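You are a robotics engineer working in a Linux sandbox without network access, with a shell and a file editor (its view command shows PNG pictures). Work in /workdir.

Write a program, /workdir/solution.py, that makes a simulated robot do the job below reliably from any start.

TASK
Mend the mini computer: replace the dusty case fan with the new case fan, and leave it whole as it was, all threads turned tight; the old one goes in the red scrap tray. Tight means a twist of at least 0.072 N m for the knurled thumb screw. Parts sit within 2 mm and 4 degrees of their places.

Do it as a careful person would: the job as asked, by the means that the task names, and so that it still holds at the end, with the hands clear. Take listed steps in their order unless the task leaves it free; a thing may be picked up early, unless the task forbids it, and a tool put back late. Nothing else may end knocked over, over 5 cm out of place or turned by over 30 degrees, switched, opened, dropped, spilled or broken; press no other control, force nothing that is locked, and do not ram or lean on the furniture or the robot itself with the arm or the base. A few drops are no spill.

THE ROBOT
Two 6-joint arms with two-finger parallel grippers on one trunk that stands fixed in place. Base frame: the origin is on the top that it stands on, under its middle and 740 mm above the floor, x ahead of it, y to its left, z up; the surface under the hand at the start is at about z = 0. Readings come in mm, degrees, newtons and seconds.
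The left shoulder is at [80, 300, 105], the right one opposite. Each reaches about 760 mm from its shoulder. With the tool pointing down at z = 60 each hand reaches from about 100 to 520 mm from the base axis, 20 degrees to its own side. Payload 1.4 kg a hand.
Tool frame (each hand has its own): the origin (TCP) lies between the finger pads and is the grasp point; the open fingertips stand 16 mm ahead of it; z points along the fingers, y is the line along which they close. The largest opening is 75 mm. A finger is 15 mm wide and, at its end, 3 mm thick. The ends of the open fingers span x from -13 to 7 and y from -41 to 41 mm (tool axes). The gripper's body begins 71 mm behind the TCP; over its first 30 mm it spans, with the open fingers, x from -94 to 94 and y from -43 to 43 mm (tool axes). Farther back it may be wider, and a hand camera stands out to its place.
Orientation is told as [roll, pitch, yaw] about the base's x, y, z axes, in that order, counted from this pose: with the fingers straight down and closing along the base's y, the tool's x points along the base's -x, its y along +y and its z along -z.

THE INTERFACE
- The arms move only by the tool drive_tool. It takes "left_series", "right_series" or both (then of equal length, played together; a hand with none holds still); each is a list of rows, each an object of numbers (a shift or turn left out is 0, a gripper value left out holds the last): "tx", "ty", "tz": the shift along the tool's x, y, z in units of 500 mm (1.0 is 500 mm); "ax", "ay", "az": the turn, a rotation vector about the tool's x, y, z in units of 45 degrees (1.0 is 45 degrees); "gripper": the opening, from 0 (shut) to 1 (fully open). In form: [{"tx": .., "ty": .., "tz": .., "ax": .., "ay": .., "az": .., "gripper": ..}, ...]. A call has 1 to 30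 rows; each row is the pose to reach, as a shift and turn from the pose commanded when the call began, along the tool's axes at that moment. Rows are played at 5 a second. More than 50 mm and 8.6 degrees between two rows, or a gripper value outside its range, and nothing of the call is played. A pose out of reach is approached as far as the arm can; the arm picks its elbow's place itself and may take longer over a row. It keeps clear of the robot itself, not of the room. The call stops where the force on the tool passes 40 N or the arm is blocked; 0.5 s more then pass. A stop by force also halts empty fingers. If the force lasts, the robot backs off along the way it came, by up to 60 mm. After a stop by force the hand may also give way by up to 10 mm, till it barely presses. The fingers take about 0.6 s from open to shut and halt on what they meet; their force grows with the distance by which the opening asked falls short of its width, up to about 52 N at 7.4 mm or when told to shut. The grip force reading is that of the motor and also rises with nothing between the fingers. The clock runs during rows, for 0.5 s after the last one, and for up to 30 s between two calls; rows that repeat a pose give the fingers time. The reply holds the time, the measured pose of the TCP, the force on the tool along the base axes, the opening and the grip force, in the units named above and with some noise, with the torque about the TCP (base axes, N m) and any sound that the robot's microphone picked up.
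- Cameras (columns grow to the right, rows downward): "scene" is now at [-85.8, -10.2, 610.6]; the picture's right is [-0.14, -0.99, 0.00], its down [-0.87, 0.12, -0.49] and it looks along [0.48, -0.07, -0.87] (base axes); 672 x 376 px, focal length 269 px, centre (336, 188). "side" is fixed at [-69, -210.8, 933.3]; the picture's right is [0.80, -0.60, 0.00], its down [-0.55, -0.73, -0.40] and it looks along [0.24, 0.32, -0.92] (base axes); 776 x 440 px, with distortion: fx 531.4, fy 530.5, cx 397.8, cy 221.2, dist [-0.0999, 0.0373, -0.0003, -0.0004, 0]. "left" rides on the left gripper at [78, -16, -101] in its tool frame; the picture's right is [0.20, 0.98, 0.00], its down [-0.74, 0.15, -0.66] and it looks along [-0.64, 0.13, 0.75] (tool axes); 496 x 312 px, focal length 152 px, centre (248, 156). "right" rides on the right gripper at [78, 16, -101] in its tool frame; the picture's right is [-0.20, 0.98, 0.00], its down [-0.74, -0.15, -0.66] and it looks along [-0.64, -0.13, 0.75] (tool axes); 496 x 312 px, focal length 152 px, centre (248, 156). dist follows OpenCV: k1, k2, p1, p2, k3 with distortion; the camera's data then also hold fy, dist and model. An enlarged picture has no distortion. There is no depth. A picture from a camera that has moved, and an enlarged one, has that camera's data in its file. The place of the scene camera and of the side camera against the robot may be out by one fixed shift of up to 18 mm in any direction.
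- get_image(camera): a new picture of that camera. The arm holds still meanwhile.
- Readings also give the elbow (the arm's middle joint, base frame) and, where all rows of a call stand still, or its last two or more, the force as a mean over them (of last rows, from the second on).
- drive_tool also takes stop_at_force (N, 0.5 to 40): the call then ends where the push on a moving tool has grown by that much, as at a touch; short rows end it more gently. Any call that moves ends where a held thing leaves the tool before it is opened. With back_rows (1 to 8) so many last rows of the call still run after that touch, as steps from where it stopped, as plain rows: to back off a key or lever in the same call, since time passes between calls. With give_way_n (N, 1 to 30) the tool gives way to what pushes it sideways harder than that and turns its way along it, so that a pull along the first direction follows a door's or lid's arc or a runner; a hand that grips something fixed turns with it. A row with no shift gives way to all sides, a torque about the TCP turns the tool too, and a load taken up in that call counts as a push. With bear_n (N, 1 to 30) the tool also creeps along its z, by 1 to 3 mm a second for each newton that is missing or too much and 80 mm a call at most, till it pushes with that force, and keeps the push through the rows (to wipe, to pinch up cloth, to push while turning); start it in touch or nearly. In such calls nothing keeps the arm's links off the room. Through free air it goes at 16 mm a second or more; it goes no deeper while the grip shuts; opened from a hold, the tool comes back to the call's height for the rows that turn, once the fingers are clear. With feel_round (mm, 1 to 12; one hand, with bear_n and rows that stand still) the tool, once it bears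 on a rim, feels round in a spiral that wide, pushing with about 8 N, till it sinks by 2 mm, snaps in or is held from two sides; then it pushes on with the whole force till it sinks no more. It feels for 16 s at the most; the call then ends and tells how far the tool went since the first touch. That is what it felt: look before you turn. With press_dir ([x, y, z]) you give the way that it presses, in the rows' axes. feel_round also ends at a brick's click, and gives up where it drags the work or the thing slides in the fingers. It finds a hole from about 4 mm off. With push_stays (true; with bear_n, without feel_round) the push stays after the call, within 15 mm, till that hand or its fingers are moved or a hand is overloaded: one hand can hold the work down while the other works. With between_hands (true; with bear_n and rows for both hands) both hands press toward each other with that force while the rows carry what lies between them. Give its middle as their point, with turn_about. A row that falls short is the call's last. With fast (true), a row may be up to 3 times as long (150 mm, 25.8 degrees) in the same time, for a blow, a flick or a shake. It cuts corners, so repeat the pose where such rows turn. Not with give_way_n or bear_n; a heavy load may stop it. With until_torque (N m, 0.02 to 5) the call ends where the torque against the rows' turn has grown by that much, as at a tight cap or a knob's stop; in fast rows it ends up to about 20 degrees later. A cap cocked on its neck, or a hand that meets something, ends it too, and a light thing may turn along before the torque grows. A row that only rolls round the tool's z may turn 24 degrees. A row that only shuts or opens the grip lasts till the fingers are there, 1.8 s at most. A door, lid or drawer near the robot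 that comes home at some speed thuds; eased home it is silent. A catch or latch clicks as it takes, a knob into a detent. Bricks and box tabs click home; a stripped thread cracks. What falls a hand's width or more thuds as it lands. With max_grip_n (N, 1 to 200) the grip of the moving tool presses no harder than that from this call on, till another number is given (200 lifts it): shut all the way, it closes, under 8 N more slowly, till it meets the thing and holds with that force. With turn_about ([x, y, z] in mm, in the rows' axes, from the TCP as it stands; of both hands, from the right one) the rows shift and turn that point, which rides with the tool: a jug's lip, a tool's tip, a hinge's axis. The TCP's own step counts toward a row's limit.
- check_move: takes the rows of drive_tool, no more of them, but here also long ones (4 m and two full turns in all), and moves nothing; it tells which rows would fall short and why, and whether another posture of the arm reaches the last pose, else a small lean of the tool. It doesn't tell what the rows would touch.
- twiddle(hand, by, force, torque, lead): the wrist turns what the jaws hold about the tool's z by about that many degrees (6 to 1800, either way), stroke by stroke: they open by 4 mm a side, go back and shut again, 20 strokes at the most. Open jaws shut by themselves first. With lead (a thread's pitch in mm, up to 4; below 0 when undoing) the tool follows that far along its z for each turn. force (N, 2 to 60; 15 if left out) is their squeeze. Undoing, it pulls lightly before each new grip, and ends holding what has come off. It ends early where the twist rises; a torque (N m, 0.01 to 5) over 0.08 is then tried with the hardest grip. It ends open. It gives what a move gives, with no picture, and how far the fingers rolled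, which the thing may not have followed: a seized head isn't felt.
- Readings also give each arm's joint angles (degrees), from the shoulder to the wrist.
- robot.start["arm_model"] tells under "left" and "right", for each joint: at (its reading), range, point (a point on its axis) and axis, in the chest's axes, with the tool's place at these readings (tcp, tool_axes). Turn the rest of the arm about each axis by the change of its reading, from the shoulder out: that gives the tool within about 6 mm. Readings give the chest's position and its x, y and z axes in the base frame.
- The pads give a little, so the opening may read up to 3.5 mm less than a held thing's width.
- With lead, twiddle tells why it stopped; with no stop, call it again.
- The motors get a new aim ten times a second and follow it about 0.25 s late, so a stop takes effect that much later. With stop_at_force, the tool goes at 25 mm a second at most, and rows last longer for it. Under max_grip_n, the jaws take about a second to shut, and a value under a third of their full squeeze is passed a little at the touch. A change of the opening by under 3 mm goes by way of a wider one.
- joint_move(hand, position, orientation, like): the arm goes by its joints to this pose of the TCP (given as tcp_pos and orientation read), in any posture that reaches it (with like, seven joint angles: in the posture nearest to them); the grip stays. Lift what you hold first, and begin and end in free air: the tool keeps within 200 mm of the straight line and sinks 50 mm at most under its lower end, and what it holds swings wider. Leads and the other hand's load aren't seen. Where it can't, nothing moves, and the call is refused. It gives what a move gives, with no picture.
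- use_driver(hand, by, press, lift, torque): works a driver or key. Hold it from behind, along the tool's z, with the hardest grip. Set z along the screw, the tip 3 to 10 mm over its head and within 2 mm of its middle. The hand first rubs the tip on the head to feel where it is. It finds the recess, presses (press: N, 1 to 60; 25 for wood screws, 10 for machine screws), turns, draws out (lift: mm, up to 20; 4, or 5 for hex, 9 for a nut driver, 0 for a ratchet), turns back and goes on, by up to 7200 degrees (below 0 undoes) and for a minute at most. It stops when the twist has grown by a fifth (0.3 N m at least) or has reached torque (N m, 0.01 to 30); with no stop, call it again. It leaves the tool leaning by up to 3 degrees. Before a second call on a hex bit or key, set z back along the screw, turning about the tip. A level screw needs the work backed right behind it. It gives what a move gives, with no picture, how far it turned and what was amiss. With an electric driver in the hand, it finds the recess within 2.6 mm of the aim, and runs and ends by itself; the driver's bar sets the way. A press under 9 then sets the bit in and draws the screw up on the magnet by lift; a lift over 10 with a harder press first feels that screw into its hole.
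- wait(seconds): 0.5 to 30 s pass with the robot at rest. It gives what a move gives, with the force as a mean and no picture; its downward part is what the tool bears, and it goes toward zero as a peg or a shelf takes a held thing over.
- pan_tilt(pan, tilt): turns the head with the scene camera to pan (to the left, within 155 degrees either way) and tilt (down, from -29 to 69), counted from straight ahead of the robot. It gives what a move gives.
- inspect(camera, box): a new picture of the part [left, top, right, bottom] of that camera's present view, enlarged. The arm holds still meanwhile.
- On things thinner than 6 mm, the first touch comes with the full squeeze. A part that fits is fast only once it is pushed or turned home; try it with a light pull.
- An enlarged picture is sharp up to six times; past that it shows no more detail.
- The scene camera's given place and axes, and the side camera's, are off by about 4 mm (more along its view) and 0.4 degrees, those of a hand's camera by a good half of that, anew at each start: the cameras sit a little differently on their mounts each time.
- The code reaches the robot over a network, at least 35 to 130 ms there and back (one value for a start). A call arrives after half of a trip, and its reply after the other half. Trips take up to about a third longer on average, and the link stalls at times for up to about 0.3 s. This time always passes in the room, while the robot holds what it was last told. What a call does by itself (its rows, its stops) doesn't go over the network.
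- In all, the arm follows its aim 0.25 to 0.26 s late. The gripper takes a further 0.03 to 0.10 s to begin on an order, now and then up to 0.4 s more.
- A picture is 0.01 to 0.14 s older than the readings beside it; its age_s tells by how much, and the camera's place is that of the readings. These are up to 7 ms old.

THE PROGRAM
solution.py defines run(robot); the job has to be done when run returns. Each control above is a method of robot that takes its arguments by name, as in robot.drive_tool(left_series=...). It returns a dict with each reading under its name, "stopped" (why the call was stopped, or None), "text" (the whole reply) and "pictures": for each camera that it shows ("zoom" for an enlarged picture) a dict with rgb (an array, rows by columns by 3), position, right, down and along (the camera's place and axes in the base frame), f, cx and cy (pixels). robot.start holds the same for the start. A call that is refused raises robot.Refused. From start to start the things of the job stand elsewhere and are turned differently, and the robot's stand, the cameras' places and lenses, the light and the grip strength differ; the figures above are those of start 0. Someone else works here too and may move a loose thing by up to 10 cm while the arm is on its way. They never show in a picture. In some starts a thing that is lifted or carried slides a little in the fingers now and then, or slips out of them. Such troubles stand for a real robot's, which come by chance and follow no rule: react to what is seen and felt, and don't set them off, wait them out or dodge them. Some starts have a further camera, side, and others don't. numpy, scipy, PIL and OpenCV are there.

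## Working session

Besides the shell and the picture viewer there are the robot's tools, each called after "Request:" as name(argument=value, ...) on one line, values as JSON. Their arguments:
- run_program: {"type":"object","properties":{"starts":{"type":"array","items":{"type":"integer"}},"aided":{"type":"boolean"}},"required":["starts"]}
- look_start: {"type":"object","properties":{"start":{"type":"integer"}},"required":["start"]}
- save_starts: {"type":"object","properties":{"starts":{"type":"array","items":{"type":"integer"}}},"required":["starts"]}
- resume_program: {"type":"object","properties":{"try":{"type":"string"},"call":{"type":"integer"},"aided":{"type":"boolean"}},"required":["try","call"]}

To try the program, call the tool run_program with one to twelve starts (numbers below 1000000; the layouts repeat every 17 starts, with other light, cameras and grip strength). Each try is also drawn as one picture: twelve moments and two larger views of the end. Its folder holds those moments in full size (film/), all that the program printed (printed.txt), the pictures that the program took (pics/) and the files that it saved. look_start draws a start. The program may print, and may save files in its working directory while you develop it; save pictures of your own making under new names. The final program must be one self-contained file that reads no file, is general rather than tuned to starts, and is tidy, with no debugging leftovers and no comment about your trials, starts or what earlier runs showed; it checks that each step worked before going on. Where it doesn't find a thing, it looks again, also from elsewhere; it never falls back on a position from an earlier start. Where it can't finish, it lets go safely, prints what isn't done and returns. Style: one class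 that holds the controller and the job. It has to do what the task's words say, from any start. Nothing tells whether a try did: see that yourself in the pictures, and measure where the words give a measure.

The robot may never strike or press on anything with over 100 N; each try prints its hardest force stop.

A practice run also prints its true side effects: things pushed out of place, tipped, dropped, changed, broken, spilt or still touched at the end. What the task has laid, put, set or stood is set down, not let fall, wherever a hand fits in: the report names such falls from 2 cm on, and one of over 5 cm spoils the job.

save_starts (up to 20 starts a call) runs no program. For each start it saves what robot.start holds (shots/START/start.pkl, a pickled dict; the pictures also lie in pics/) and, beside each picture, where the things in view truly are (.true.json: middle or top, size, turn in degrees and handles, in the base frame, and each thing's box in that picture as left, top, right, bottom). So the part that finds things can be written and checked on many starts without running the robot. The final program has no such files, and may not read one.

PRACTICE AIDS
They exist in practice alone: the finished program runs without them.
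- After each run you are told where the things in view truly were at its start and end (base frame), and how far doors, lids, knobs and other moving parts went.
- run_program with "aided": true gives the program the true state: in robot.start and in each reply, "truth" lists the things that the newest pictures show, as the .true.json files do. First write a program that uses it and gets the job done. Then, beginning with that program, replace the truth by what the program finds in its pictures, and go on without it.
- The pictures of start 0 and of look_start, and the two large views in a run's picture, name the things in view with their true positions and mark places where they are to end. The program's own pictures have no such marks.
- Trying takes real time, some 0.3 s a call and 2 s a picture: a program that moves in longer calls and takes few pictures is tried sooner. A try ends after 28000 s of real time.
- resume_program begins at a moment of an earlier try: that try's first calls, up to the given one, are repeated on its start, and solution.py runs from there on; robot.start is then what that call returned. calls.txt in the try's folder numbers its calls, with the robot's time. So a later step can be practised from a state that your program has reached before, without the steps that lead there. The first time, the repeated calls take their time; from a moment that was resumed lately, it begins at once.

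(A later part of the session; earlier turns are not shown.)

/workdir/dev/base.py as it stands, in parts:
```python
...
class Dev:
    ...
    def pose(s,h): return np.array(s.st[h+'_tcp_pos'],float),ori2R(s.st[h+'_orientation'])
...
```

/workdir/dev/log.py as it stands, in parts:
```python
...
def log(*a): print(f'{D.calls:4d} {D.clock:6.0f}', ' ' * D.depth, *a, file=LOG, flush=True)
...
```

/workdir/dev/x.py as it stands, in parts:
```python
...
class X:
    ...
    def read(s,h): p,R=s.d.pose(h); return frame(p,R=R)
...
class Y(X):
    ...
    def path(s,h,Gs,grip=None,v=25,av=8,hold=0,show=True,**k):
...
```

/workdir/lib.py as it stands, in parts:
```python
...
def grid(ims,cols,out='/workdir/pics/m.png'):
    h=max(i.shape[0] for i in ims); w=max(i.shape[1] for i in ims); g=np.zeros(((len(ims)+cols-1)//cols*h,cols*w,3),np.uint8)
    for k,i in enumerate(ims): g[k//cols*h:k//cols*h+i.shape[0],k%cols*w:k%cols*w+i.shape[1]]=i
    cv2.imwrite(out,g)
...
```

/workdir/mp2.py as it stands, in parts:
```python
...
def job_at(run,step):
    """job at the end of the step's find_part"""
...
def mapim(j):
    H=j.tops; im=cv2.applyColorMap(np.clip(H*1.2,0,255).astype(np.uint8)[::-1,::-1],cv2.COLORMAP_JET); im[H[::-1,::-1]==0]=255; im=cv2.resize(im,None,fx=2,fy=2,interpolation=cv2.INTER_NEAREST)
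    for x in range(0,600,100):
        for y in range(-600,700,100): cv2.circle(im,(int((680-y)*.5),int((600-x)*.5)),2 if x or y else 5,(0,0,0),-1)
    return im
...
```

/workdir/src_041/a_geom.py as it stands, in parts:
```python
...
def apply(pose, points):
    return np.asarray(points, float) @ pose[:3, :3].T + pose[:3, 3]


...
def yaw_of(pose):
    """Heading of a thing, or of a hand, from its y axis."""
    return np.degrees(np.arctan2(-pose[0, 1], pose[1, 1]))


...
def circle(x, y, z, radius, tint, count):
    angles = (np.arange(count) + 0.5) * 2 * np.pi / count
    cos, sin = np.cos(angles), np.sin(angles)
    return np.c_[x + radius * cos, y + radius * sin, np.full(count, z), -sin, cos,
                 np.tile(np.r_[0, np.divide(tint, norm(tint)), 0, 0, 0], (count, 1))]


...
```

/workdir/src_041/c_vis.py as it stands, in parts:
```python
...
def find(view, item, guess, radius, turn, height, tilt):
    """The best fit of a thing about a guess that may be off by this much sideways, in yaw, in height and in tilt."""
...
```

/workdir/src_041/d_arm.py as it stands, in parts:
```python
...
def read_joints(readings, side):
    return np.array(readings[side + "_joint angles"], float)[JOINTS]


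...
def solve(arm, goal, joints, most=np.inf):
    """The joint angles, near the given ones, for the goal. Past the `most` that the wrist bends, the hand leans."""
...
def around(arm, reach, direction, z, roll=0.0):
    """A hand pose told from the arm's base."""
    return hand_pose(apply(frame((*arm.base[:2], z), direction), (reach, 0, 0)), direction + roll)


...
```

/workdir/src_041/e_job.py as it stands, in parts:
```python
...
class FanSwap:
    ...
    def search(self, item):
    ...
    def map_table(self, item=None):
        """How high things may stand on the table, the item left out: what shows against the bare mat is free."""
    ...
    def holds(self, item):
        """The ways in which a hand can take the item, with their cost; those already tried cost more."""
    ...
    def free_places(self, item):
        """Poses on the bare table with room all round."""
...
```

```bash
cd /workdir && cat t20.py; python t20.py 041 | head -120; ls runs/041_start112 | head -20; ls runs/041_start112/film | head -20
```

```text
from lib import *
import re
for d in sorted(glob.glob('runs/03[46]_*')+glob.glob('runs/04[1-9]_*')+glob.glob('runs/05*')):
    if len(sys.argv)>1 and not d[5:].startswith(sys.argv[1]): continue
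    if not os.path.exists(d+'/log.txt') or '036_start40' in d or '041_start112' in d: continue
    L=open(d+'/log.txt').read().split('\n'); seq=[]; k=0
    for i,l in enumerate(L):
        if 'scene computer r8' in l: seq=[]
        m=re.search(r'scene thumb screw r8.*?\(.*?,.*?,([\d.]+) ',l)
        if m: z=float(m[1])-50
        m=re.search(r'NUDGE \w+ \[(.*?),(.*?),',l)
        if m: seq.append((z,-2*float(m[1]),-2*float(m[2])))
        if 'steer_screw ->' in l:
            k+=1
            if k<3: print(d[5:].replace('start',''),l.split()[-1][0],' '.join(f'{a:.1f}:({x:.1f},{y:.1f})' for a,x,y in seq if 7.2<a<11.5))
041_100 F 10.4:(0.3,0.7) 10.1:(-0.3,0.4) 8.8:(-1.1,-0.7)
041_100 T 10.4:(-0.5,0.8) 9.0:(-0.6,0.1) 8.4:(0.2,-0.0) 8.1:(0.5,-0.2)
041_101 T 8.5:(-0.9,0.1) 7.9:(-0.1,0.1)
041_107 T 9.7:(-0.2,0.5) 9.1:(-0.2,0.5) 7.5:(-0.2,0.5)
041_111 T 11.2:(-0.4,-0.4) 10.9:(0.2,0.2) 11.4:(1.4,1.5) 9.6:(-0.1,-0.4) 8.8:(0.0,-0.3) 7.2:(0.2,-0.0)
041_116 F 10.7:(-0.3,-0.2) 10.7:(-0.3,-0.3) 9.2:(0.5,0.3) 8.0:(-0.2,-0.0)
041_116 T 11.2:(-0.3,0.3) 10.6:(-0.0,0.5) 9.5:(0.1,-0.1) 8.0:(1.0,-0.2)
041_117 F 11.3:(0.6,0.0) 10.7:(0.3,-0.2) 9.2:(0.3,-0.5) 8.4:(1.2,1.1)
041_117 T 10.1:(0.3,0.0) 9.6:(0.5,0.3) 7.2:(-0.8,-1.8)
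041_118 F 9.4:(0.3,-0.2) 8.6:(0.5,0.8) 7.2:(1.4,0.2)
041_118 T 10.9:(-0.7,0.4) 9.5:(-0.8,0.0) 9.4:(-0.7,0.5) 8.0:(-0.3,0.7)
041_119 T 10.5:(0.1,-0.5) 9.4:(0.5,-0.3) 7.7:(0.4,-1.2)
041_54 T 10.8:(-0.1,0.6) 9.3:(-0.7,0.1) 7.3:(-0.7,0.3)
041_56 T 9.7:(-0.8,-0.4) 9.3:(-0.4,0.2) 8.1:(-0.4,0.3)
041_59 F 11.0:(-2.9,-0.8) 11.4:(-2.8,-0.9) 10.2:(-1.0,-0.5) 9.9:(-0.7,-0.1) 9.8:(-0.6,-0.2) 9.3:(-0.2,0.1)
041_59 F 
calls.txt
film
film.png
log.txt
pics
printed.txt
solution.py
state0.bin
state1.bin
state10.bin
state2.bin
state3.bin
state4.bin
state5.bin
state6.bin
state7.bin
state8.bin
state9.bin
v0004.png
v0010.png
00_0s.png
01_58s.png
02_123s.png
03_243s.png
04_386s.png
05_595s.png
06_872s.png
07_1075s.png
08_1329s.png
09_1723s.png
10_2118s.png
11_2587s.png
```

```bash
cd /workdir && ls runs/041_start112/v01[5-8]* runs/041_start112/v035*; cat show.py; python show.py 041_start112/ 2 1.0 167 350
```

```text
runs/041_start112/v0153.png
runs/041_start112/v0158.png
runs/041_start112/v0164.png
runs/041_start112/v0165.png
runs/041_start112/v0166.png
runs/041_start112/v0167.png
runs/041_start112/v0168.png
runs/041_start112/v0188.png
runs/041_start112/v0350.png
runs/041_start112/v0351.png
runs/041_start112/v0352.png
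runs/041_start112/v0353.png
runs/041_start112/v0354.png
runs/041_start112/v0355.png
runs/041_start112/v0356.png
from lib import *
# show.py run cols scale n1 n2 ...   (F=1 refit, G=gain)
R=loadviews(sys.argv[1]); ims=[]; k=float(sys.argv[3]); G=float(os.environ.get('G',1))
if os.path.exists("pics/m.png"): os.remove("pics/m.png")
for n in map(int,sys.argv[4:]):
    while not os.path.exists(f"{R[0].d}/v{n:04d}.png") and n<3000: n+=1
    rs=[r for r in R if r.n==n]
    if not rs: im=cv2.resize(np.clip(cv2.imread(f'{R[0].d}/v{n:04d}.png')*G,0,255).astype(np.uint8),None,fx=k,fy=k)
    else:
        r=rs[-1]; v=getview(r); P,E=r.fit,r.edges
        if os.environ.get('F'): f=find(v,models()[r.name],r.guess,*r.args); P,E=f.pose,f.edges; print(n,f.share,P[:3,3],tilt_of(P))
        im=drawfit(v,P,E,k,G)
    cv2.putText(im,str(n),(3,14),0,0.5,(0,255,0),1); ims.append(im)
grid(ims,int(sys.argv[2]))
```

```bash
cd /workdir && python show.py 041_start112/ 2 1.3 168 350
```

```text
(no output)
```

View /workdir/pics/m.png

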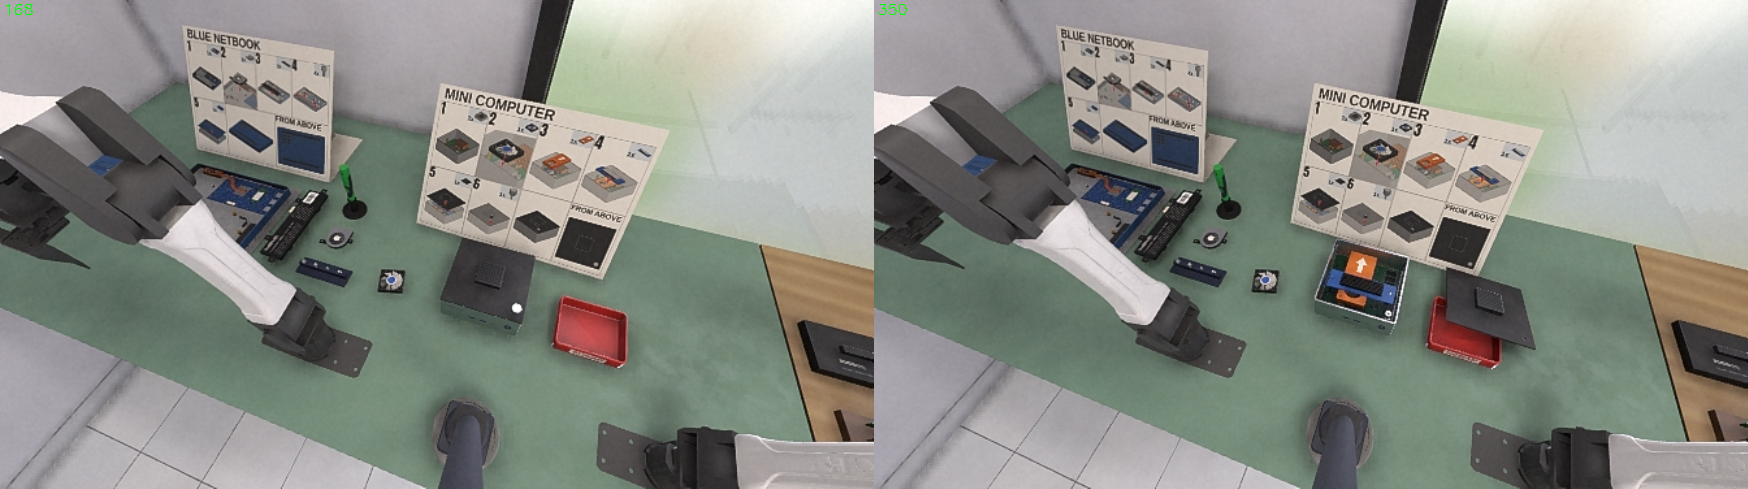

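```bash
cd /workdir && cat > t21.py <<'E'
import glob,re,os
n=0
for d in sorted(glob.glob('runs/*')):
    f=d+'/log.txt'
    if not os.path.exists(f): continue
    L=open(f).read().split('\n'); held=None; step=None; pk=None
    if sum('PICK' in l for l in L)>=3: n+=1
    for i,l in enumerate(L):
        m=re.search(r'PICK (\w+) ([a-z ]+)',l)
        if m: held=m[2]
        m=re.search(r'STEP (\d+)',l)
        if m: step=m[1]
        if 'left the tool' in l and '!!' in l:
            t=next((x for x in L[i:i+6] if 'TRUTH' in x),'')
            print(d[5:],'step',step,held,re.search(r'\[.*?\]',l)[0],t[t.find('TRUTH')+6:][:230])
print(n)
E
python t21.py; grep -l "left the tool" runs/037*/printed.txt
```

```text
020_start11 step 7 air duct  [187.6, -22.5, 109.2] new[243, 42, 25]y-90; duct[115, -69, 5]y10t180; lid[295, -352, 11]y-89; screw[236, -412, 13]y97; dusty[241, -170, 9]y0; compu[265, 30, 29]y-90; tray[240, -170, 15]y-90
020_start11 step 7 air duct  [234.5, 54.3, 108.0] new[243, 42, 25]y-90; duct[235, 56, 51]y73t157; bridg[257, 176, 7]y1; lid[295, -352, 11]y-89; screw[236, -412, 13]y97; dusty[241, -170, 9]y0; compu[265, 30, 29]y-90; tray[240, -170, 15]y-90
024_start12 step 7 air duct  [202.9, 55.1, 89.9] new[243, 43, 25]y90; duct[204, 63, 59]y-123t22; lid[289, -344, 11]y-91; screw[230, -402, 13]y90; compu[265, 30, 29]y-90; tray[240, -170, 15]y-90
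024_start12 step 7 air duct  [260.4, 41.5, 92.1] new[243, 43, 25]y90; duct[258, 47, 41]y-103t7; lid[289, -344, 11]y-91; screw[230, -402, 13]y90; compu[265, 30, 29]y-90; tray[240, -170, 15]y-90
034_start12 step 3 drive bridge  [274.7, 73.1, 98.5] new[215, 208, 5]y128; duct[273, 42, 35]y-90; bridg[265, 27, 53]y-90t22; lid[290, -345, 11]y-91; screw[230, -404, 13]y91; dusty[243, 42, 25]y-90; compu[265, 30, 29]y-90; tray[240, -170, 15]y-90
036_start40 step 3 drive bridge  [128.3, -94.1, 37.3] new[233, 140, 5]y-137; duct[273, -8, 35]y-90; bridg[130, -112, 7]y-90; lid[289, -447, 11]y179; screw[419, -410, 8]y152t90; dusty[243, -8, 25]y-90; tray[240, -220, 15]y-90; compu[265, -20, 29]y-90
036_start40 step 9 lid  [294.1, -198.2, 106.4] 
036_start42 step 9 lid  [291.7, -275.6, 99.0] new[243, 92, 25]y-180; duct[274, 91, 35]y-90; bridg[252, 80, 49]y-90; lid[291, -306, 11]y180; screw[235, -249, 13]y3t30; dusty[238, -118, 9]y-90; tray[239, -119, 15]y-90
041_start112 step 2 lid  [303.8, -212.3, 107.1] new[224, 220, 5]y-164; lid[301, -203, 33]y-90t16; screw[427, -321, 8]y180t90; tray[239, -170, 15]y-90; compu[265, 30, 29]y-90
041_start112 step 3 drive bridge  [165.1, 72.2, 94.4] new[224, 220, 5]y-164; duct[273, 42, 35]y-90; bridg[215, 40, 52]y-93t12; lid[291, -360, 11]y-90; screw[231, -254, -732]y99t90; dusty[243, 42, 25]y-90; compu[265, 30, 29]y-90; tray[239, -170, 15]y-90
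041_start112 step 4 air duct  [289.4, 114.0, 91.8] new[224, 220, 5]y-164; duct[306, 140, 5]y-86; lid[291, -360, 11]y-90; screw[231, -254, -732]y99t90; dusty[243, 42, 25]y-90; compu[265, 30, 29]y-90
041_start112 step 7 air duct  [141.7, 84.9, 91.8] new[243, 38, 25]y-179; duct[141, 88, 5]y-167; lid[291, -360, 11]y-90; screw[231, -254, -732]y99t90; compu[264, 27, 29]y-89; tray[239, -170, 15]y-90
041_start117 step 3 drive bridge  [214.5, -24.0, 78.8] 
63
runs/037_start56/printed.txt
runs/037_start59/printed.txt
```

```bash
cd /workdir && W=260 ./L 036_start40/ | awk '/STEP 2/,/STEP 3/' | grep -vE "fit|learn|check" | cut -c1-240; for s in 56 59; do cat runs/037_start$s/printed.txt; done; W=260 ./L 041_start117/ | awk '/STEP 3/,/STEP 4/' | grep -vE "learn|check" | cut -c1-240 | head -70
```

```text
 163 465 STEP 2 take off the lid
 163 465 SET_ASIDE lid 
 163 465 SURVEY 
 181 465 plan -> [right,(0.0,0.0,28.0 y-0.0 t0.0),(280.0,-392.0,0.0 y-0.0 t0.0)]
 181 465 PICK right lid (0.0,0.0,28.0 y-0.0 t0.0) 
 186 486 glide miss [-1.3 0.3 -1.9 -0. 0.1 -0.]
 190 490 feel miss [-0.6 -0.3 0.8 0.2 0. 0.1]
 193 494 feel miss [-0.7 -0.9 -0.4 -0.1 0. -0.]
 194 494 TRUTH new[233,140,5]y-137; lid[264,-21,74]y-90; screw[205,-80,74]y89; compu[265,-20,29]y-90; tray[240,-220,15]y-90
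 197 502 DROPPED lid 18 26
 197 502 TRUTH new[233,140,5]y-137; duct[273,-8,35]y-90; bridg[253,-20,49]y-90; lid[301,-262,33]y-92t17; screw[419,-410,8]y152t90; dusty[243,-8,25]y-90; tray[240,-220,15]y-90; compu[265,-20,29]y-90
 197 502 RAISED set_aside RuntimeError('test drop lid')
 197 502 TRUTH new[233,140,5]y-137; duct[273,-8,35]y-90; bridg[253,-20,49]y-90; lid[301,-262,33]y-92t17; screw[419,-410,8]y152t90; dusty[243,-8,25]y-90; tray[240,-220,15]y-90; compu[265,-20,29]y-90
 200 506 glide miss [-0.9 0. 0. 0. 0.1 -0.]
 200 506 SET_ASIDE lid 
 200 506 SURVEY 
 204 515 SEARCH lid 
 222 515 plan -> [right,(0.0,0.0,28.0 y90.0 t0.0),(280.0,-440.0,0.0 y-90.0 t0.0)]
 222 515 PICK right lid (0.0,0.0,28.0 y90.0 t0.0) 
 227 564 glide miss [0.7 0.2 -0.8 -0.2 -0.2 -0.1]
 229 567 glide miss [0.5 1.3 0.1 -0.2 -0. 0.3]
 233 571 feel miss [-0.7 -0.4 -0.6 0.1 0.1 0.1]
 236 576 feel miss [1.8 0.8 -0.6 0.1 -0.4 0.2]
 237 576 TRUTH new[233,140,5]y-137; duct[273,-8,35]y-90; bridg[253,-20,49]y-90; lid[303,-262,44]y-92t16; screw[419,-410,8]y152t90; dusty[243,-8,25]y-90; tray[240,-220,15]y-90; compu[265,-20,29]y-90
 239 584 SET_DOWN right (280.0,-440.0,0.0 y-90.0 t0.0) 
 240 585 glide miss [0.6 -0.6 0.6 -0. 0.2 0.]
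 241 585 LOWER right (280.0,-440.0,0.0 y-90.0 t0.0) 
 247 594 feel HELD [-1.2 -1.3 9.8 -0.5 0.5 -0.1]
 247 594 LET_GO right 
 250 599 glide miss [-1. 0.6 -0.6 0. 0. -0.]
 251 599 TRUTH new[233,140,5]y-137; duct[273,-8,35]y-90; bridg[253,-20,49]y-90; lid[289,-447,11]y179; screw[419,-410,8]y152t90; dusty[243,-8,25]y-90; tray[240,-220,15]y-90
 251 599 STEP 3 take out the drive bridge
Trouble: the fingers did not get the new fan.
Trouble: the computer is not where it was.
Trouble: the right arm did not arrive: stopped in row 14 (right hand): the held thing left the tool; the commanded pose is now the measured one.
The thumb screw bears 0.21 N m.
Done.
Trouble: the right arm did not arrive: stopped in row 17 (right hand): the held thing left the tool; the commanded pose is now the measured one.
Trouble: the lid does not go on.
Trouble: the lid is not where it was.
The thumb screw bears 0.17 N m.
Done.
 210 511 STEP 3 take out the drive bridge
 212 515 glide miss [-0.6 0.8 -0.2 -0. -0. 0.1]
 212 515 SET_ASIDE drive bridge 
 212 515 SURVEY 
 214 521 fit 214 scene lid r9 share 0.96 hits 436/648 (267.0,-392.9,-0.9 y0.1 t0.3) d [5.3 -0.3 -0. 0.7 -1.1 -0.] 0.4s
 215 521 fit 215 scene computer r9 share 0.96 hits 404/420 (215.6,-25.2,0.1 y-0.5 t0.3) d [-0. -0.6 0.1 -0.3 0.1 0.] 0.3s
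 216 521 fit 216 scene scrap tray r9 share 0.91 hits 107/236 (163.6,-179.5,3.9 y-0.1 t0.3) d [-0.2 0.2 -0.5 -0.2 -0.2 -0.] 0.2s
 217 521 fit 217 scene drive bridge r9 share 0.95 hits 178/354 (203.6,-24.9,43.0 y-1.0 t1.3) d [-0.1 0.1 0.3 -0.8 0.7 -0.5] 0.3s
 235 521 plan -> [left,(0.0,0.0,22.5 y-90.0 t0.0),(264.0,200.0,0.0 y-0.0 t0.0)]
 235 521 PICK left drive bridge (0.0,0.0,22.5 y-90.0 t0.0) 
 239 540 fit 239 left drive bridge r12 share 0.89 hits 154/354 (204.6,-25.2,44.7 y-0.2 t0.4) d [1. -0.3 1.7 1. -0.4 0.8] 0.4s
 240 543 glide miss [-0.3 0.6 -2.3 0.3 0.1 -0.2]
 241 543 fit 241 left drive bridge r6 share 0.87 hits 144/354 (203.2,-25.5,44.7 y-0.6 t0.1) d [-1.4 -0.3 0. -0. -0.3 -0.4] 0.3s
 242 545 glide miss [0.2 0.1 -2.2 0.4 -0.1 0.2]
 243 545 fit 243 left drive bridge r6 share 0.88 hits 146/354 (203.4,-25.6,44.6 y-0.6 t0.1) d [0.2 -0.1 -0.1 -0. 0. -0.] 0.4s
 244 547 glide miss [0.1 0.2 -0.7 -0.1 -0.2 -0.1]
 245 547 fit 245 left drive bridge r6 share 0.86 hits 144/354 (203.2,-25.5,44.4 y-0.6 t0.2) d [-0.2 0.1 -0.2 0.1 0. 0.] 0.3s
 248 551 feel miss [0.1 -0.8 0.1 -0. 0. -0.1]
 250 555 . l 4 {'stop_at_force': 22} [214.5,-24.0,78.8] F [-0.3,0.5,-0.2] Tz 0.0 o 0.0 !! stopped in row 4 (left hand): the held thing left the tool; the commanded pose is now the measured one
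 250 555 feel HELD [-0.2 -0.7 -4.6 -0. 0.1 0.1]
 252 557 feel HELD [-0.1 0.6 4. -0.1 -0.1 0.]
 252 557 LET_GO left 
 255 562 glide miss [-0.1 0.4 -0.2 0.4 0.1 -0.]
 255 562 RAISED pick RuntimeError('the drive bridge does not come up freely')
 255 562 TRUTH new[166,122,5]y-142; duct[223,-8,35]y-90; bridg[203,-21,49]y-90; lid[268,-386,11]y-89; screw[210,-448,13]y90t21; dusty[193,-8,25]y-90; compu[215,-20,29]y-90; tray[165,-176,15]y91
 255 562 SET_ASIDE drive bridge 
 255 562 SURVEY 
 258 575 fit 258 scene lid r9 share 0.96 hits 436/648 (267.0,-392.9,-1.1 y0.1 t0.3) d [0. -0. -0.2 0. -0. 0.] 0.4s
 259 575 fit 259 scene computer r9 share 0.96 hits 404/420 (215.7,-25.2,0.1 y-0.5 t0.2) d [-0. 0. 0. -0.2 0.1 -0.] 0.2s
 260 575 fit 260 scene scrap tray r9 share 0.91 hits 107/236 (163.6,-179.4,4.0 y-0.1 t0.2) d [-0.1 0.1 0.1 -0.2 -0.1 -0.] 0.2s
 261 575 fit 261 scene drive bridge r9 share 0.93 hits 174/354 (204.4,-25.4,42.1 y-0.4 t0.7) d [1.2 -0.4 -6.8 -0.1 0.7 0.1] 0.3s
 280 575 plan -> [left,(0.0,0.0,22.5 y-90.0 t0.0),(264.0,200.0,0.0 y-0.0 t0.0)]
 280 575 PICK left drive bridge (0.0,0.0,22.5 y-90.0 t0.0) 
 284 594 fit 284 left drive bridge r12 share 0.89 hits 154/354 (204.9,-25.5,44.7 y-0.1 t0.6) d [0.4 -0. 2.6 0.2 -0.1 0.3] 0.5s
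 285 596 glide miss [1. -0.8 -2.1 0.1 0. -0.2]
 286 596 fit 286 left drive bridge r6 share 0.88 hits 146/354 (204.8,-25.8,44.6 y-0.3 t0.3) d [-0.1 -0.3 -0.1 -0.1 -0.3 -0.2] 0.3s
 287 598 glide miss [0.3 0.3 -1. 0.2 0. 0.1]
 288 598 fit 288 left drive bridge r6 share 0.87 hits 144/354 (203.7,-26.2,44.8 y-0.4 t0.2) d [-1.1 -0.4 0.2 0.1 -0.1 -0.1] 0.4s
 289 600 glide miss [0.8 0.1 -0.8 0.1 -0. 0.2]
 290 600 fit 290 left drive bridge r6 share 0.89 hits 147/354 (203.8,-26.1,44.8 y-0.5 t0.3) d [0.1 0.1 -0. 0. 0.1 -0.] 0.3s
 293 604 feel miss [-1.4 1. -0.4 0.1 0.2 -0.]
 296 609 feel miss [-0.5 0.6 0.8 0.2 0.2 -0.]
 297 609 fit 297 left drive bridge r6 share 0.82 hits 96/354 (201.6,-25.8,59.0 y-0.8 t0.7) d [-1.7 -0.3 1.9 0.1 0.2 -0.3] 0.3s
 297 609 TRUTH new[166,122,5]y-142; duct[223,-8,35]y-90; bridg[202,-20,64]y-90; lid[268,-386,11]y-89; screw[210,-448,13]y90t21; dusty[193,-8,25]y-90; compu[215,-20,29]y-90; tray[165,-176,15]y91
 298 614 SET_DOWN left (264.0,200.0,0.0 y-0.0 t0.0) 
 299 616 glide miss [-0.2 1. -1.1 0.2 0.3 -0.1]
 300 616 fit 300 left drive bridge r6 share 0.92 hits 107/354 (264.0,200.9,27.7 y-0.1 t0.5) d [0.2 -0.1 -1.1 0.1 0.2 0.] 0.3s
 300 616 LOWER left (264.0,200.0,0.0 y-0.0 t0.0) 
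 306 624 feel HELD [-0.6 1.6 8.3 0.3 0.1 0.1]
 306 624 LET_GO left 
 309 630 glide miss [-0.2 0.3 0.2 -0.1 -0.1 -0.2]
 310 630 fit 310 left drive bridge r6 share 0.93 hits 161/354 (264.5,201.7,-3.5 y0.1 t1.2) d [1.2 -0.4 -2.3 0.5 0.8 -0.] 0.3s
 310 630 TRUTH new[166,122,5]y-142; bridg[264,207,7]y-89; lid[268,-386,11]y-89; screw[210,-448,13]y90t21; compu[215,-20,29]y-90
 310 630 STEP 4 take out the air duct
```

```bash
cd /workdir && cat lib.py | head -60; cat mp2.py
```

```text
import pickle,glob,json,sys,os
for f in ('a_geom','b_models','c_vis','d_arm'):
    if os.path.exists(f'/workdir/src/{f}.py'): exec(open(f'/workdir/src/{f}.py').read())
np.set_printoptions(precision=2,suppress=True,linewidth=200)
def read_pose(st,h):
    r,p,y=st[h+'_orientation']; return frame(st[h+'_tcp_pos'],axes=rotation((0,0,y))@rotation((0,p,0))@rotation((r,0,0)))@DOWN
def loadrec(run):
    rec=pickle.load(open(f'/workdir/runs/{run}/rec.pkl','rb')); st={}; P={}
    for n,k,r in rec:
        st.update(r)
        if k.get('tag'): P[k['tag']]=(list(r['pictures'].values())[0],dict(st))
    return P
def draw(v,items,k=1,gain=1):
    im=cv2.resize(np.clip(v.rgb[...,::-1]*float(gain),0,255).astype(np.uint8),None,fx=k,fy=k,interpolation=cv2.INTER_CUBIC)
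    for T,E,col in items:
        px=project(v,apply(T,facing(v,T,E)[:,:3]))
        for u in (px[in_sight(v,px)]+.5)*k-.5: cv2.circle(im,(int(round(u[0]*8)),int(round(u[1]*8))),5,col,-1,cv2.LINE_AA,3)
    return im
def ortho(v,T,z,box,k,grid=10,gain=1):
    x=np.arange(box[1],box[0],-1/k); y=np.arange(box[3],box[2],-1/k)
    X,Y=np.meshgrid(x,y,indexing='ij'); uv=project(v,apply(T,np.dstack([X,Y,X*0+z]))).astype(np.float32)
    im=np.clip(cv2.remap(v.rgb,uv,None,cv2.INTER_CUBIC)[...,::-1]*float(gain),0,255).astype(np.uint8).copy()
    if grid:
      for a in range(-200,200,grid):
        for b in range(-200,200,grid): cv2.circle(im,(int((box[3]-b)*k),int((box[1]-a)*k)),2 if a==b==0 else 1,(255,0,255),-1)
    return im
def grid(ims,cols,out='/workdir/pics/m.png'):
    h=max(i.shape[0] for i in ims); w=max(i.shape[1] for i in ims); g=np.zeros(((len(ims)+cols-1)//cols*h,cols*w,3),np.uint8)
    for k,i in enumerate(ims): g[k//cols*h:k//cols*h+i.shape[0],k%cols*w:k%cols*w+i.shape[1]]=i
    cv2.imwrite(out,g)
import zlib
def loadviews(run):
    d=f'/workdir/runs/{run}'; d=d if os.path.isdir(d) else sorted(glob.glob(d+'*'))[0]; out=[]
    for n,pose,f,c,h,name,guess,args,fp,E in pickle.loads(zlib.decompress(open(d+'/views.bin','rb').read())):
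        out.append(SimpleNamespace(n=n,pose=pose,f=f,c=c,h=h,name=name,guess=guess,args=args,fit=fp,edges=E.astype(float),d=d))
    return out
def getview(r):
    rgb=cv2.imread(f'{r.d}/v{r.n:04d}.png')[...,::-1]; v=make_view(dict(rgb=rgb,f=r.f,cx=r.c[0]+.5,cy=r.c[1]+.5),r.pose)
    v.hidden=np.unpackbits(r.h)[:v.hidden.size].reshape(v.hidden.shape); return v
def models(): return {t.name:t for t in (make_lid(),make_case(),make_bridge(),make_duct(),make_new_fan(),make_old_fan(),make_tray(),make_screw())}
def drawfit(v,P,E,k=1,gain=1):
    im=draw(v,[],k,gain); pl,px,ac,st=match_edges(v,P,E,2)
    if len(pl):
        q=project(v,apply(P,pl)); ok=st*np.exp(-.5*((q-px)*ac).sum(1)**2)
        for u,o in zip((q+.5)*k-.5,ok): cv2.circle(im,(int(u[0]*8),int(u[1]*8)),6 if o>.6 else 10,(0,255,255) if o>.6 else (255,0,255),-1,cv2.LINE_AA,3)
    return im
import sys,os,pickle,zlib,glob
src=''.join(open(f).read() for f in sorted(glob.glob('/workdir/src/[a-z]_*.py'))); exec(src)
from lib import grid,loadviews,getview
np.set_printoptions(precision=2,suppress=True,linewidth=200)
def job_at(run,step):
    """job at the end of the step's find_part"""
    R=loadviews(run); d=pickle.loads(zlib.decompress(open(f'{R[0].d}/state{step}.bin','rb').read()))
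    j=FanSwap.__new__(FanSwap)
    j.case,j.lid,j.screw,j.tray=make_case(),make_lid(),make_screw(),make_tray(); j.bridge,j.duct,j.old_fan,j.new_fan=make_bridge(),make_duct(),make_old_fan(),make_new_fan()
    for k,p in d.pop('poses').items(): getattr(j,k).pose=p
    vars(j).update(d); j.tried=[]
    fitted={r.n for r in R}; n=d['calls']+1
    while not(os.path.exists(f'{R[0].d}/v{n:04d}.png') and n not in fitted): n+=1
    p,f,c,s=d['lens']['scene']; rgb=cv2.imread(f'{R[0].d}/v{n:04d}.png')[...,::-1]
    j.view=lambda *a: make_view(dict(rgb=rgb,f=f,cx=c[0]+.5,cy=c[1]+.5),moved(p,j.state[12:18]))
    item={2:j.lid,3:j.bridge,4:j.duct,5:j.old_fan,6:j.new_fan,7:j.duct,8:j.bridge,9:j.lid}[step]
    if item.pose is None: item.pose=j.case.pose@item.seat
    return j,item
def mapim(j):
    H=j.tops; im=cv2.applyColorMap(np.clip(H*1.2,0,255).astype(np.uint8)[::-1,::-1],cv2.COLORMAP_JET); im[H[::-1,::-1]==0]=255; im=cv2.resize(im,None,fx=2,fy=2,interpolation=cv2.INTER_NEAREST)
    for x in range(0,600,100):
        for y in range(-600,700,100): cv2.circle(im,(int((680-y)*.5),int((600-x)*.5)),2 if x or y else 5,(0,0,0),-1)
    return im
if __name__=='__main__':
    ims=[]
    for a in sys.argv[1:]:
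        run,step=a.split(':'); j,item=job_at(run,int(step)); j.map_table(item); ims+=[mapim(j),j.view().rgb[...,::-1]]
    grid(ims,2)
```

```bash
cd /workdir && cat > t22.py <<'E'
from mp2 import *
import re
ims=[]; seen=set()
for d in sorted(glob.glob('runs/041_*')+glob.glob('runs/03[46]_*'),reverse=True):
    run=d[5:]+'/'; lay=int(d.split('start')[1])%17
    if lay in seen or not os.path.exists(d+'/state3.bin'): continue
    seen.add(lay)
    j,item=job_at(run,2); j.map_table(item); j.can_move=lambda *a:True
    plan=j.plan(item,[h for h in j.holds(item)],j.free_places(item))
    way=j.way(plan.arm,item.pose@plan.grip,plan.goal@plan.grip,item,inv(plan.grip))
    print(run,lay,plan.arm.side,plan.goal[:2,3],yaw_of(plan.goal).round(),' '.join(f'{p[2,3]-28:.0f}' for p in way))
    im=mapim(j)
    for p in way: cv2.circle(im,(int((680-p[1,3])*.5),int((600-p[0,3])*.5)),2,(255,0,255),-1)
    for p in way[::6]+way[-1:]:
        q=apply(p@inv(plan.grip),[(-75,-75,0),(75,-75,0),(75,75,0),(-75,75,0)]); cv2.polylines(im,[np.c_[(680-q[:,1])*.5,(600-q[:,0])*.5].astype(np.int32)],True,(0,0,0),1)
    cv2.putText(im,f'{lay}',(3,344),0,0.7,(0,0,0),2); ims.append(im[20:350,30:650])
grid(ims,3)
E
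python t22.py
```

```text
041_start59/ 8 right [ 248. -296.] -0.0 70 72 72 72 79 79 79 79 79 79 79 79 72 66 59 47 42 42 42 42 42 42 40
041_start56/ 5 right [ 328. -456.] -90.0 108 120 132 132 132 132 132 132 122 122 122 122 122 122 122 118 118 106 94 82 70 67 67 55
041_start54/ 3 right [ 296. -344.] -0.0 116 128 140 152 152 152 152 152 152 152 152 152 152 140 128 116 104 92 80 68 56 52 42
041_start119/ 0 right [ 296. -344.] -0.0 72 72 72 72 72 79 79 79 79 79 79 79 72 72 66 66 54 52 52 52 52 52
041_start118/ 16 right [ 296. -344.] -0.0 70 70 70 70 72 72 72 72 72 72 72 72 72 72 66 66 60 60 60 53 53 52 42
041_start117/ 15 right [ 264. -392.] -0.0 70 70 70 70 76 78 90 102 109 121 127 127 133 133 133 133 133 133 133 127 121 114
041_start116/ 14 right [ 280. -392.] -0.0 140 152 152 152 152 152 152 152 152 152 152 152 152 142 132 131 131 131 131 131 125 125 118
041_start112/ 10 right [ 296. -344.] -0.0 70 70 70 70 73 73 73 73 73 73 73 73 73 73 67 67 62 62 62 62 62 62 50
041_start111/ 9 right [ 280. -360.] -0.0 72 72 72 73 73 80 80 80 80 80 80 73 73 67 73 73 73 73 73 73 73 61 49
036_start41/ 7 left [296. 344.] -0.0 70 70 70 70 70 72 72 78 78 78 78 78 70 58
036_start40/ 6 right [ 280. -392.] -0.0 70 70 70 70 70 70 70 70 70 70 60 66 66 73 73 73 73 73 73 66 66 54 42
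036_start38/ 4 left [248. 216.] -0.0 70 70 70 70 70 70 70 70 70 70 70 70
036_start36/ 2 right [ 296. -280.] -0.0 72 72 72 72 72 72 72 72 72 72 72 61 61 61 55 55 55 43 42
036_start35/ 1 right [ 296. -344.] -0.0 72 72 72 73 79 79 79 79 79 79 79 79 79 79 79 67 55 43 42 42 42 42 42
034_start30/ 13 right [ 280. -456.] -0.0 70 70 70 70 70 70 70 70 70 70 70 64 64 64 64 64 64 57 52 52 52 52 52
034_start29/ 12 right [ 296. -344.] -0.0 72 72 72 72 74 74 74 74 74 74 74 74 74 68 68 56 44 42 42 42 42 42 42
034_start28/ 11 right [ 296. -360.] -0.0 72 72 72 72 75 75 75 75 75 75 75 75 68 68 62 52 42 42 42 42 42 42 40
```

View /workdir/pics/m.png

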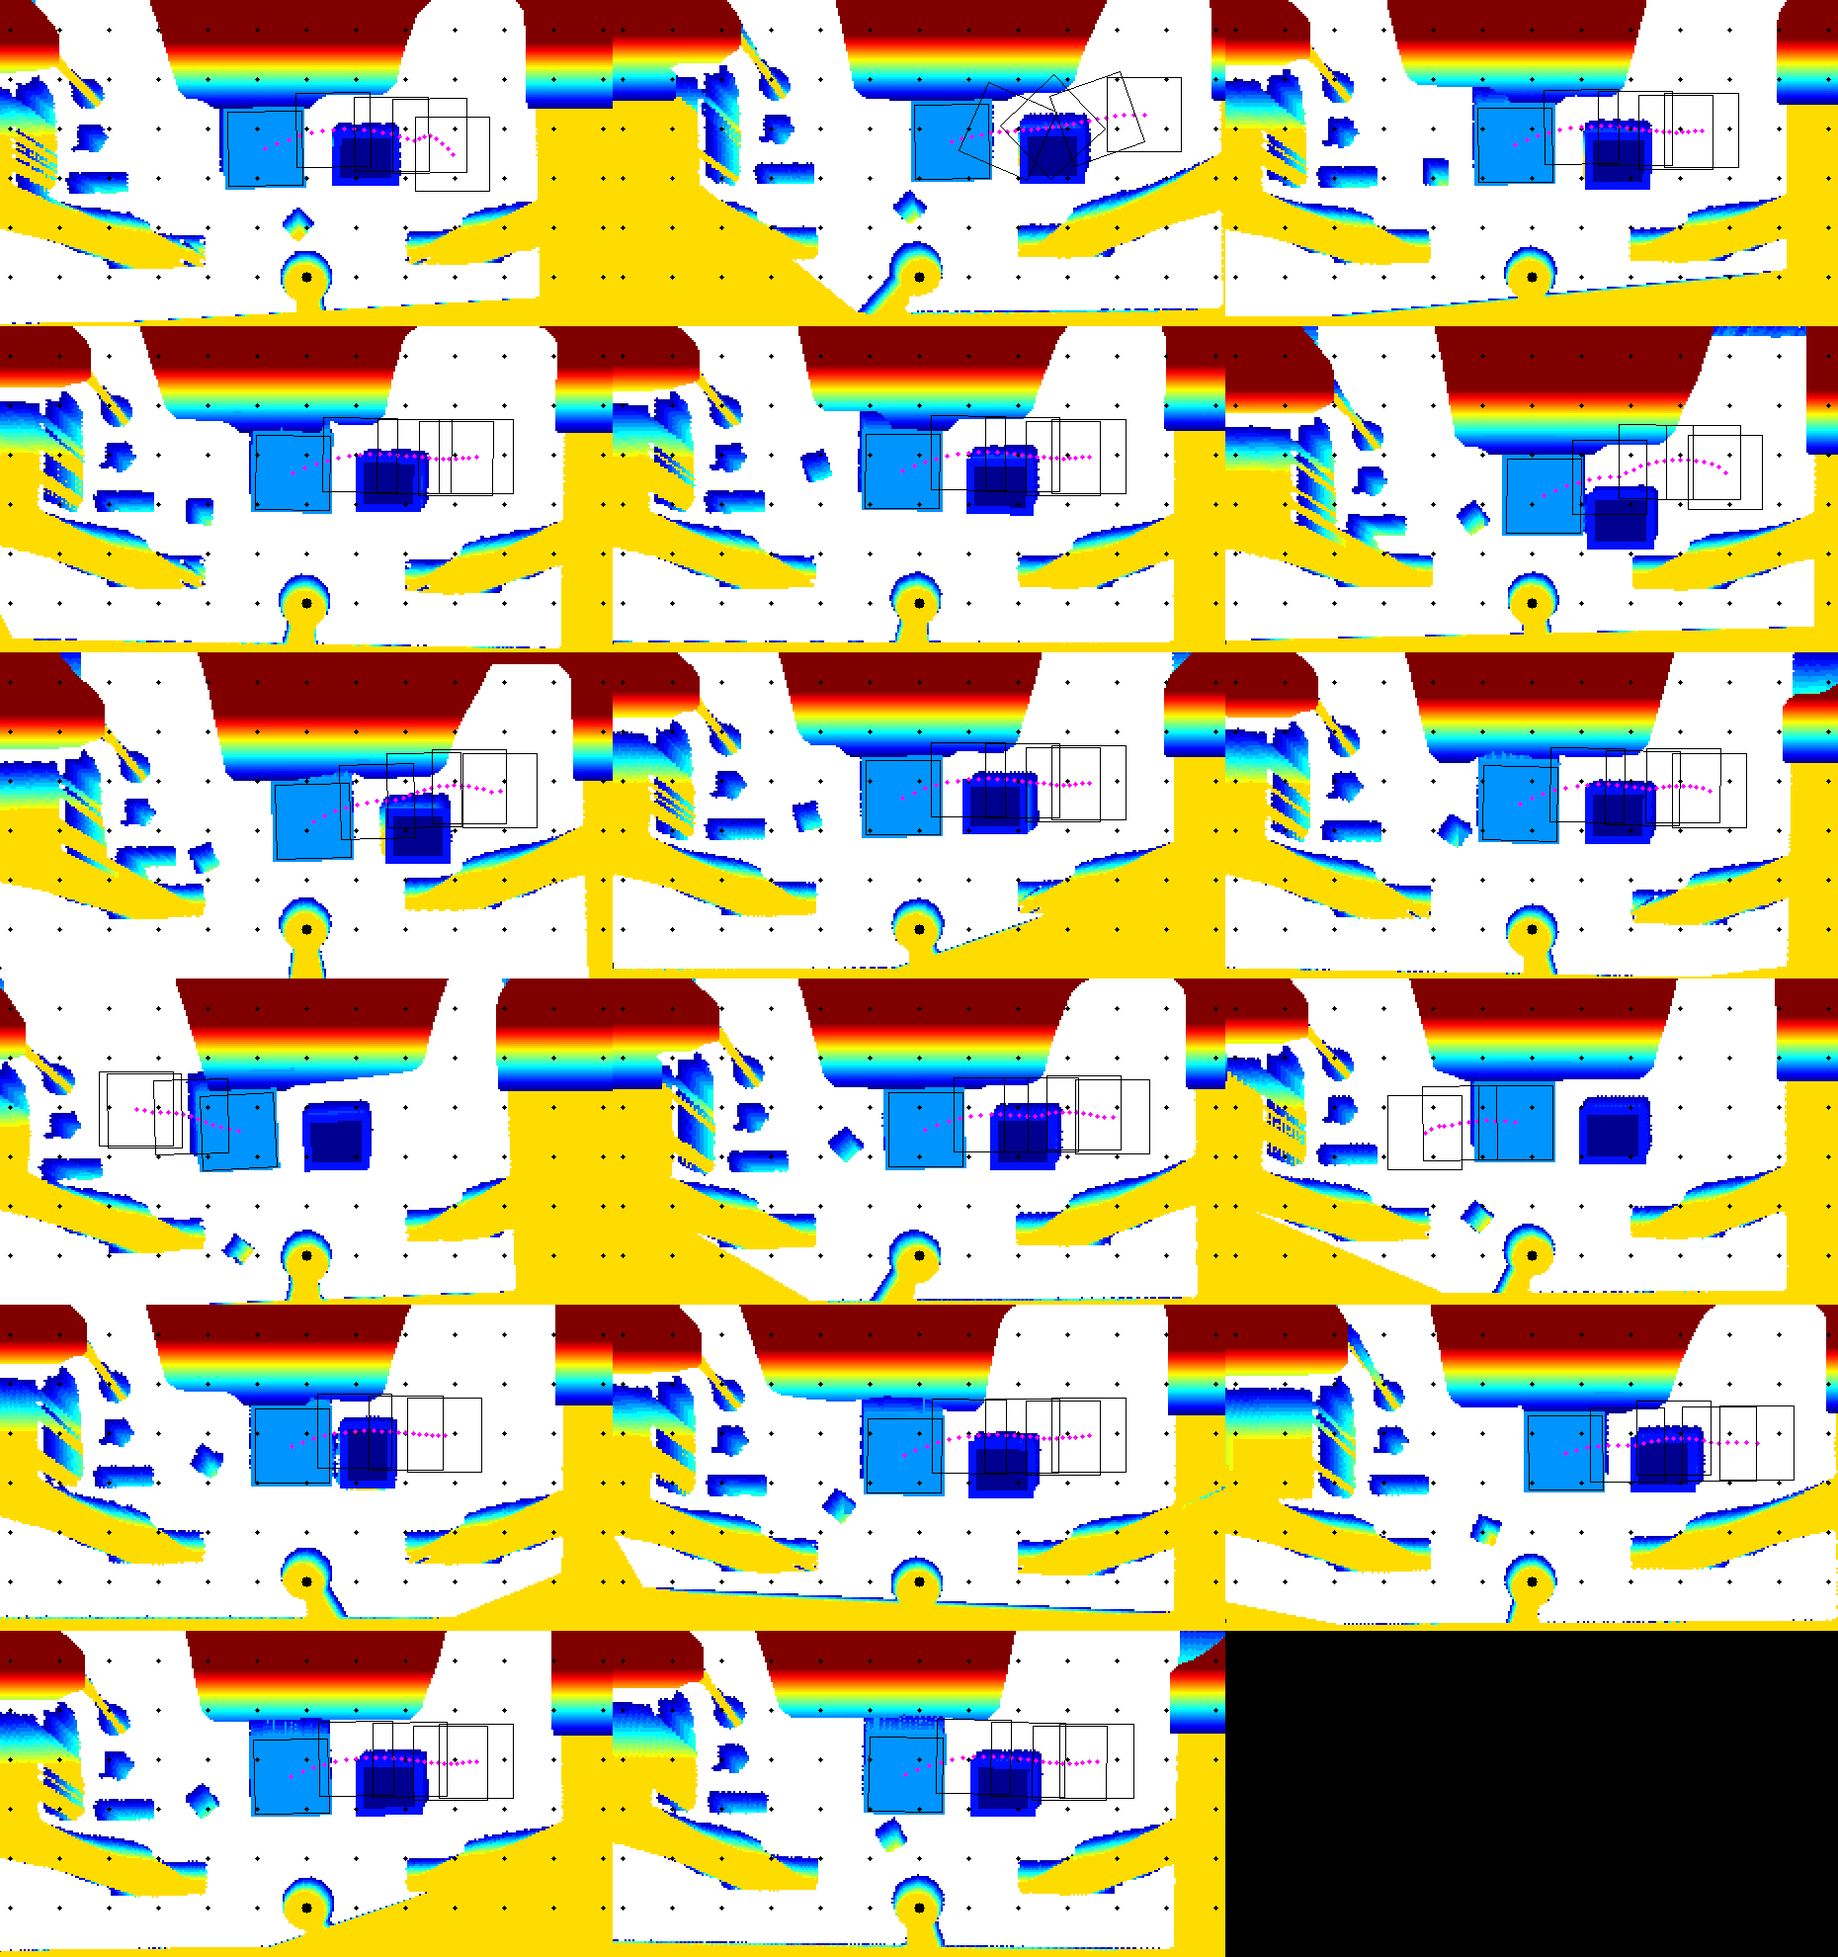

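```bash
cd /workdir && cat > t23.py <<'E'
from mp2 import *
j,item=job_at('041_start112/',2); arm=j.arms['right']; print(arm.limits, arm.base)
for z in (40,70,100,120,150,185):
    row=[]
    for reach in (120,150,170,185,200,230,260,300,350,400):
        q=solve(arm,around(arm,reach,0,z),arm.zero*0+np.array([0,10,90,80,80,0.]))
        q=solve(arm,around(arm,reach,0,z),read_joints({'right_joint angles':[0.3, 4.0, 0.0, 98.0, 77.5, 89.6, 0.7]},'right'))
        row.append(f'{q[1]:4.0f}{q[2]:4.0f}{q[3]:4.0f}')
    print(z,' |'.join(row))
E
python t23.py
```

```text
[[-148.  173.]
 [ -88.  118.]
 [   2.  175.]
 [ -88.   88.]
 [   2.  178.]
 [-118.  118.]] [  59.9 -300.1   64.1]
40  -22 142  60 | -14 137  58 |  -9 133  57 |  -6 130  56 |  -3 127  56 |   4 120  56 |  10 113  57 |  18 103  59 |  29  88  63 |  41  68  71
70  -24 136  68 | -16 131  65 | -11 127  64 |  -8 125  63 |  -5 122  63 |   2 115  63 |   8 108  63 |  17  98  65 |  28  82  70 |  41  62  77
100  -24 129  75 | -17 125  72 | -13 121  71 |  -9 119  70 |  -6 116  70 |   1 110  70 |   7 103  70 |  16  92  72 |  27  76  76 |  41  54  85
120  -24 125  79 | -17 120  77 | -13 117  76 |  -9 114  75 |  -6 112  75 |   0 105  74 |   7  98  75 |  16  88  77 |  28  71  81 |  43  47  90
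150  -23 117  86 | -17 113  84 | -12 110  82 |  -9 107  82 |  -6 105  81 |   1  98  81 |   7  91  82 |  16  80  83 |  29  62  89 |  48  30 102
185  -22 108  93 | -15 104  91 | -11 101  90 |  -8  98  90 |  -5  95  89 |   2  89  89 |   8  82  90 |  18  70  92 |  32  49  99 |  48  23 108
```

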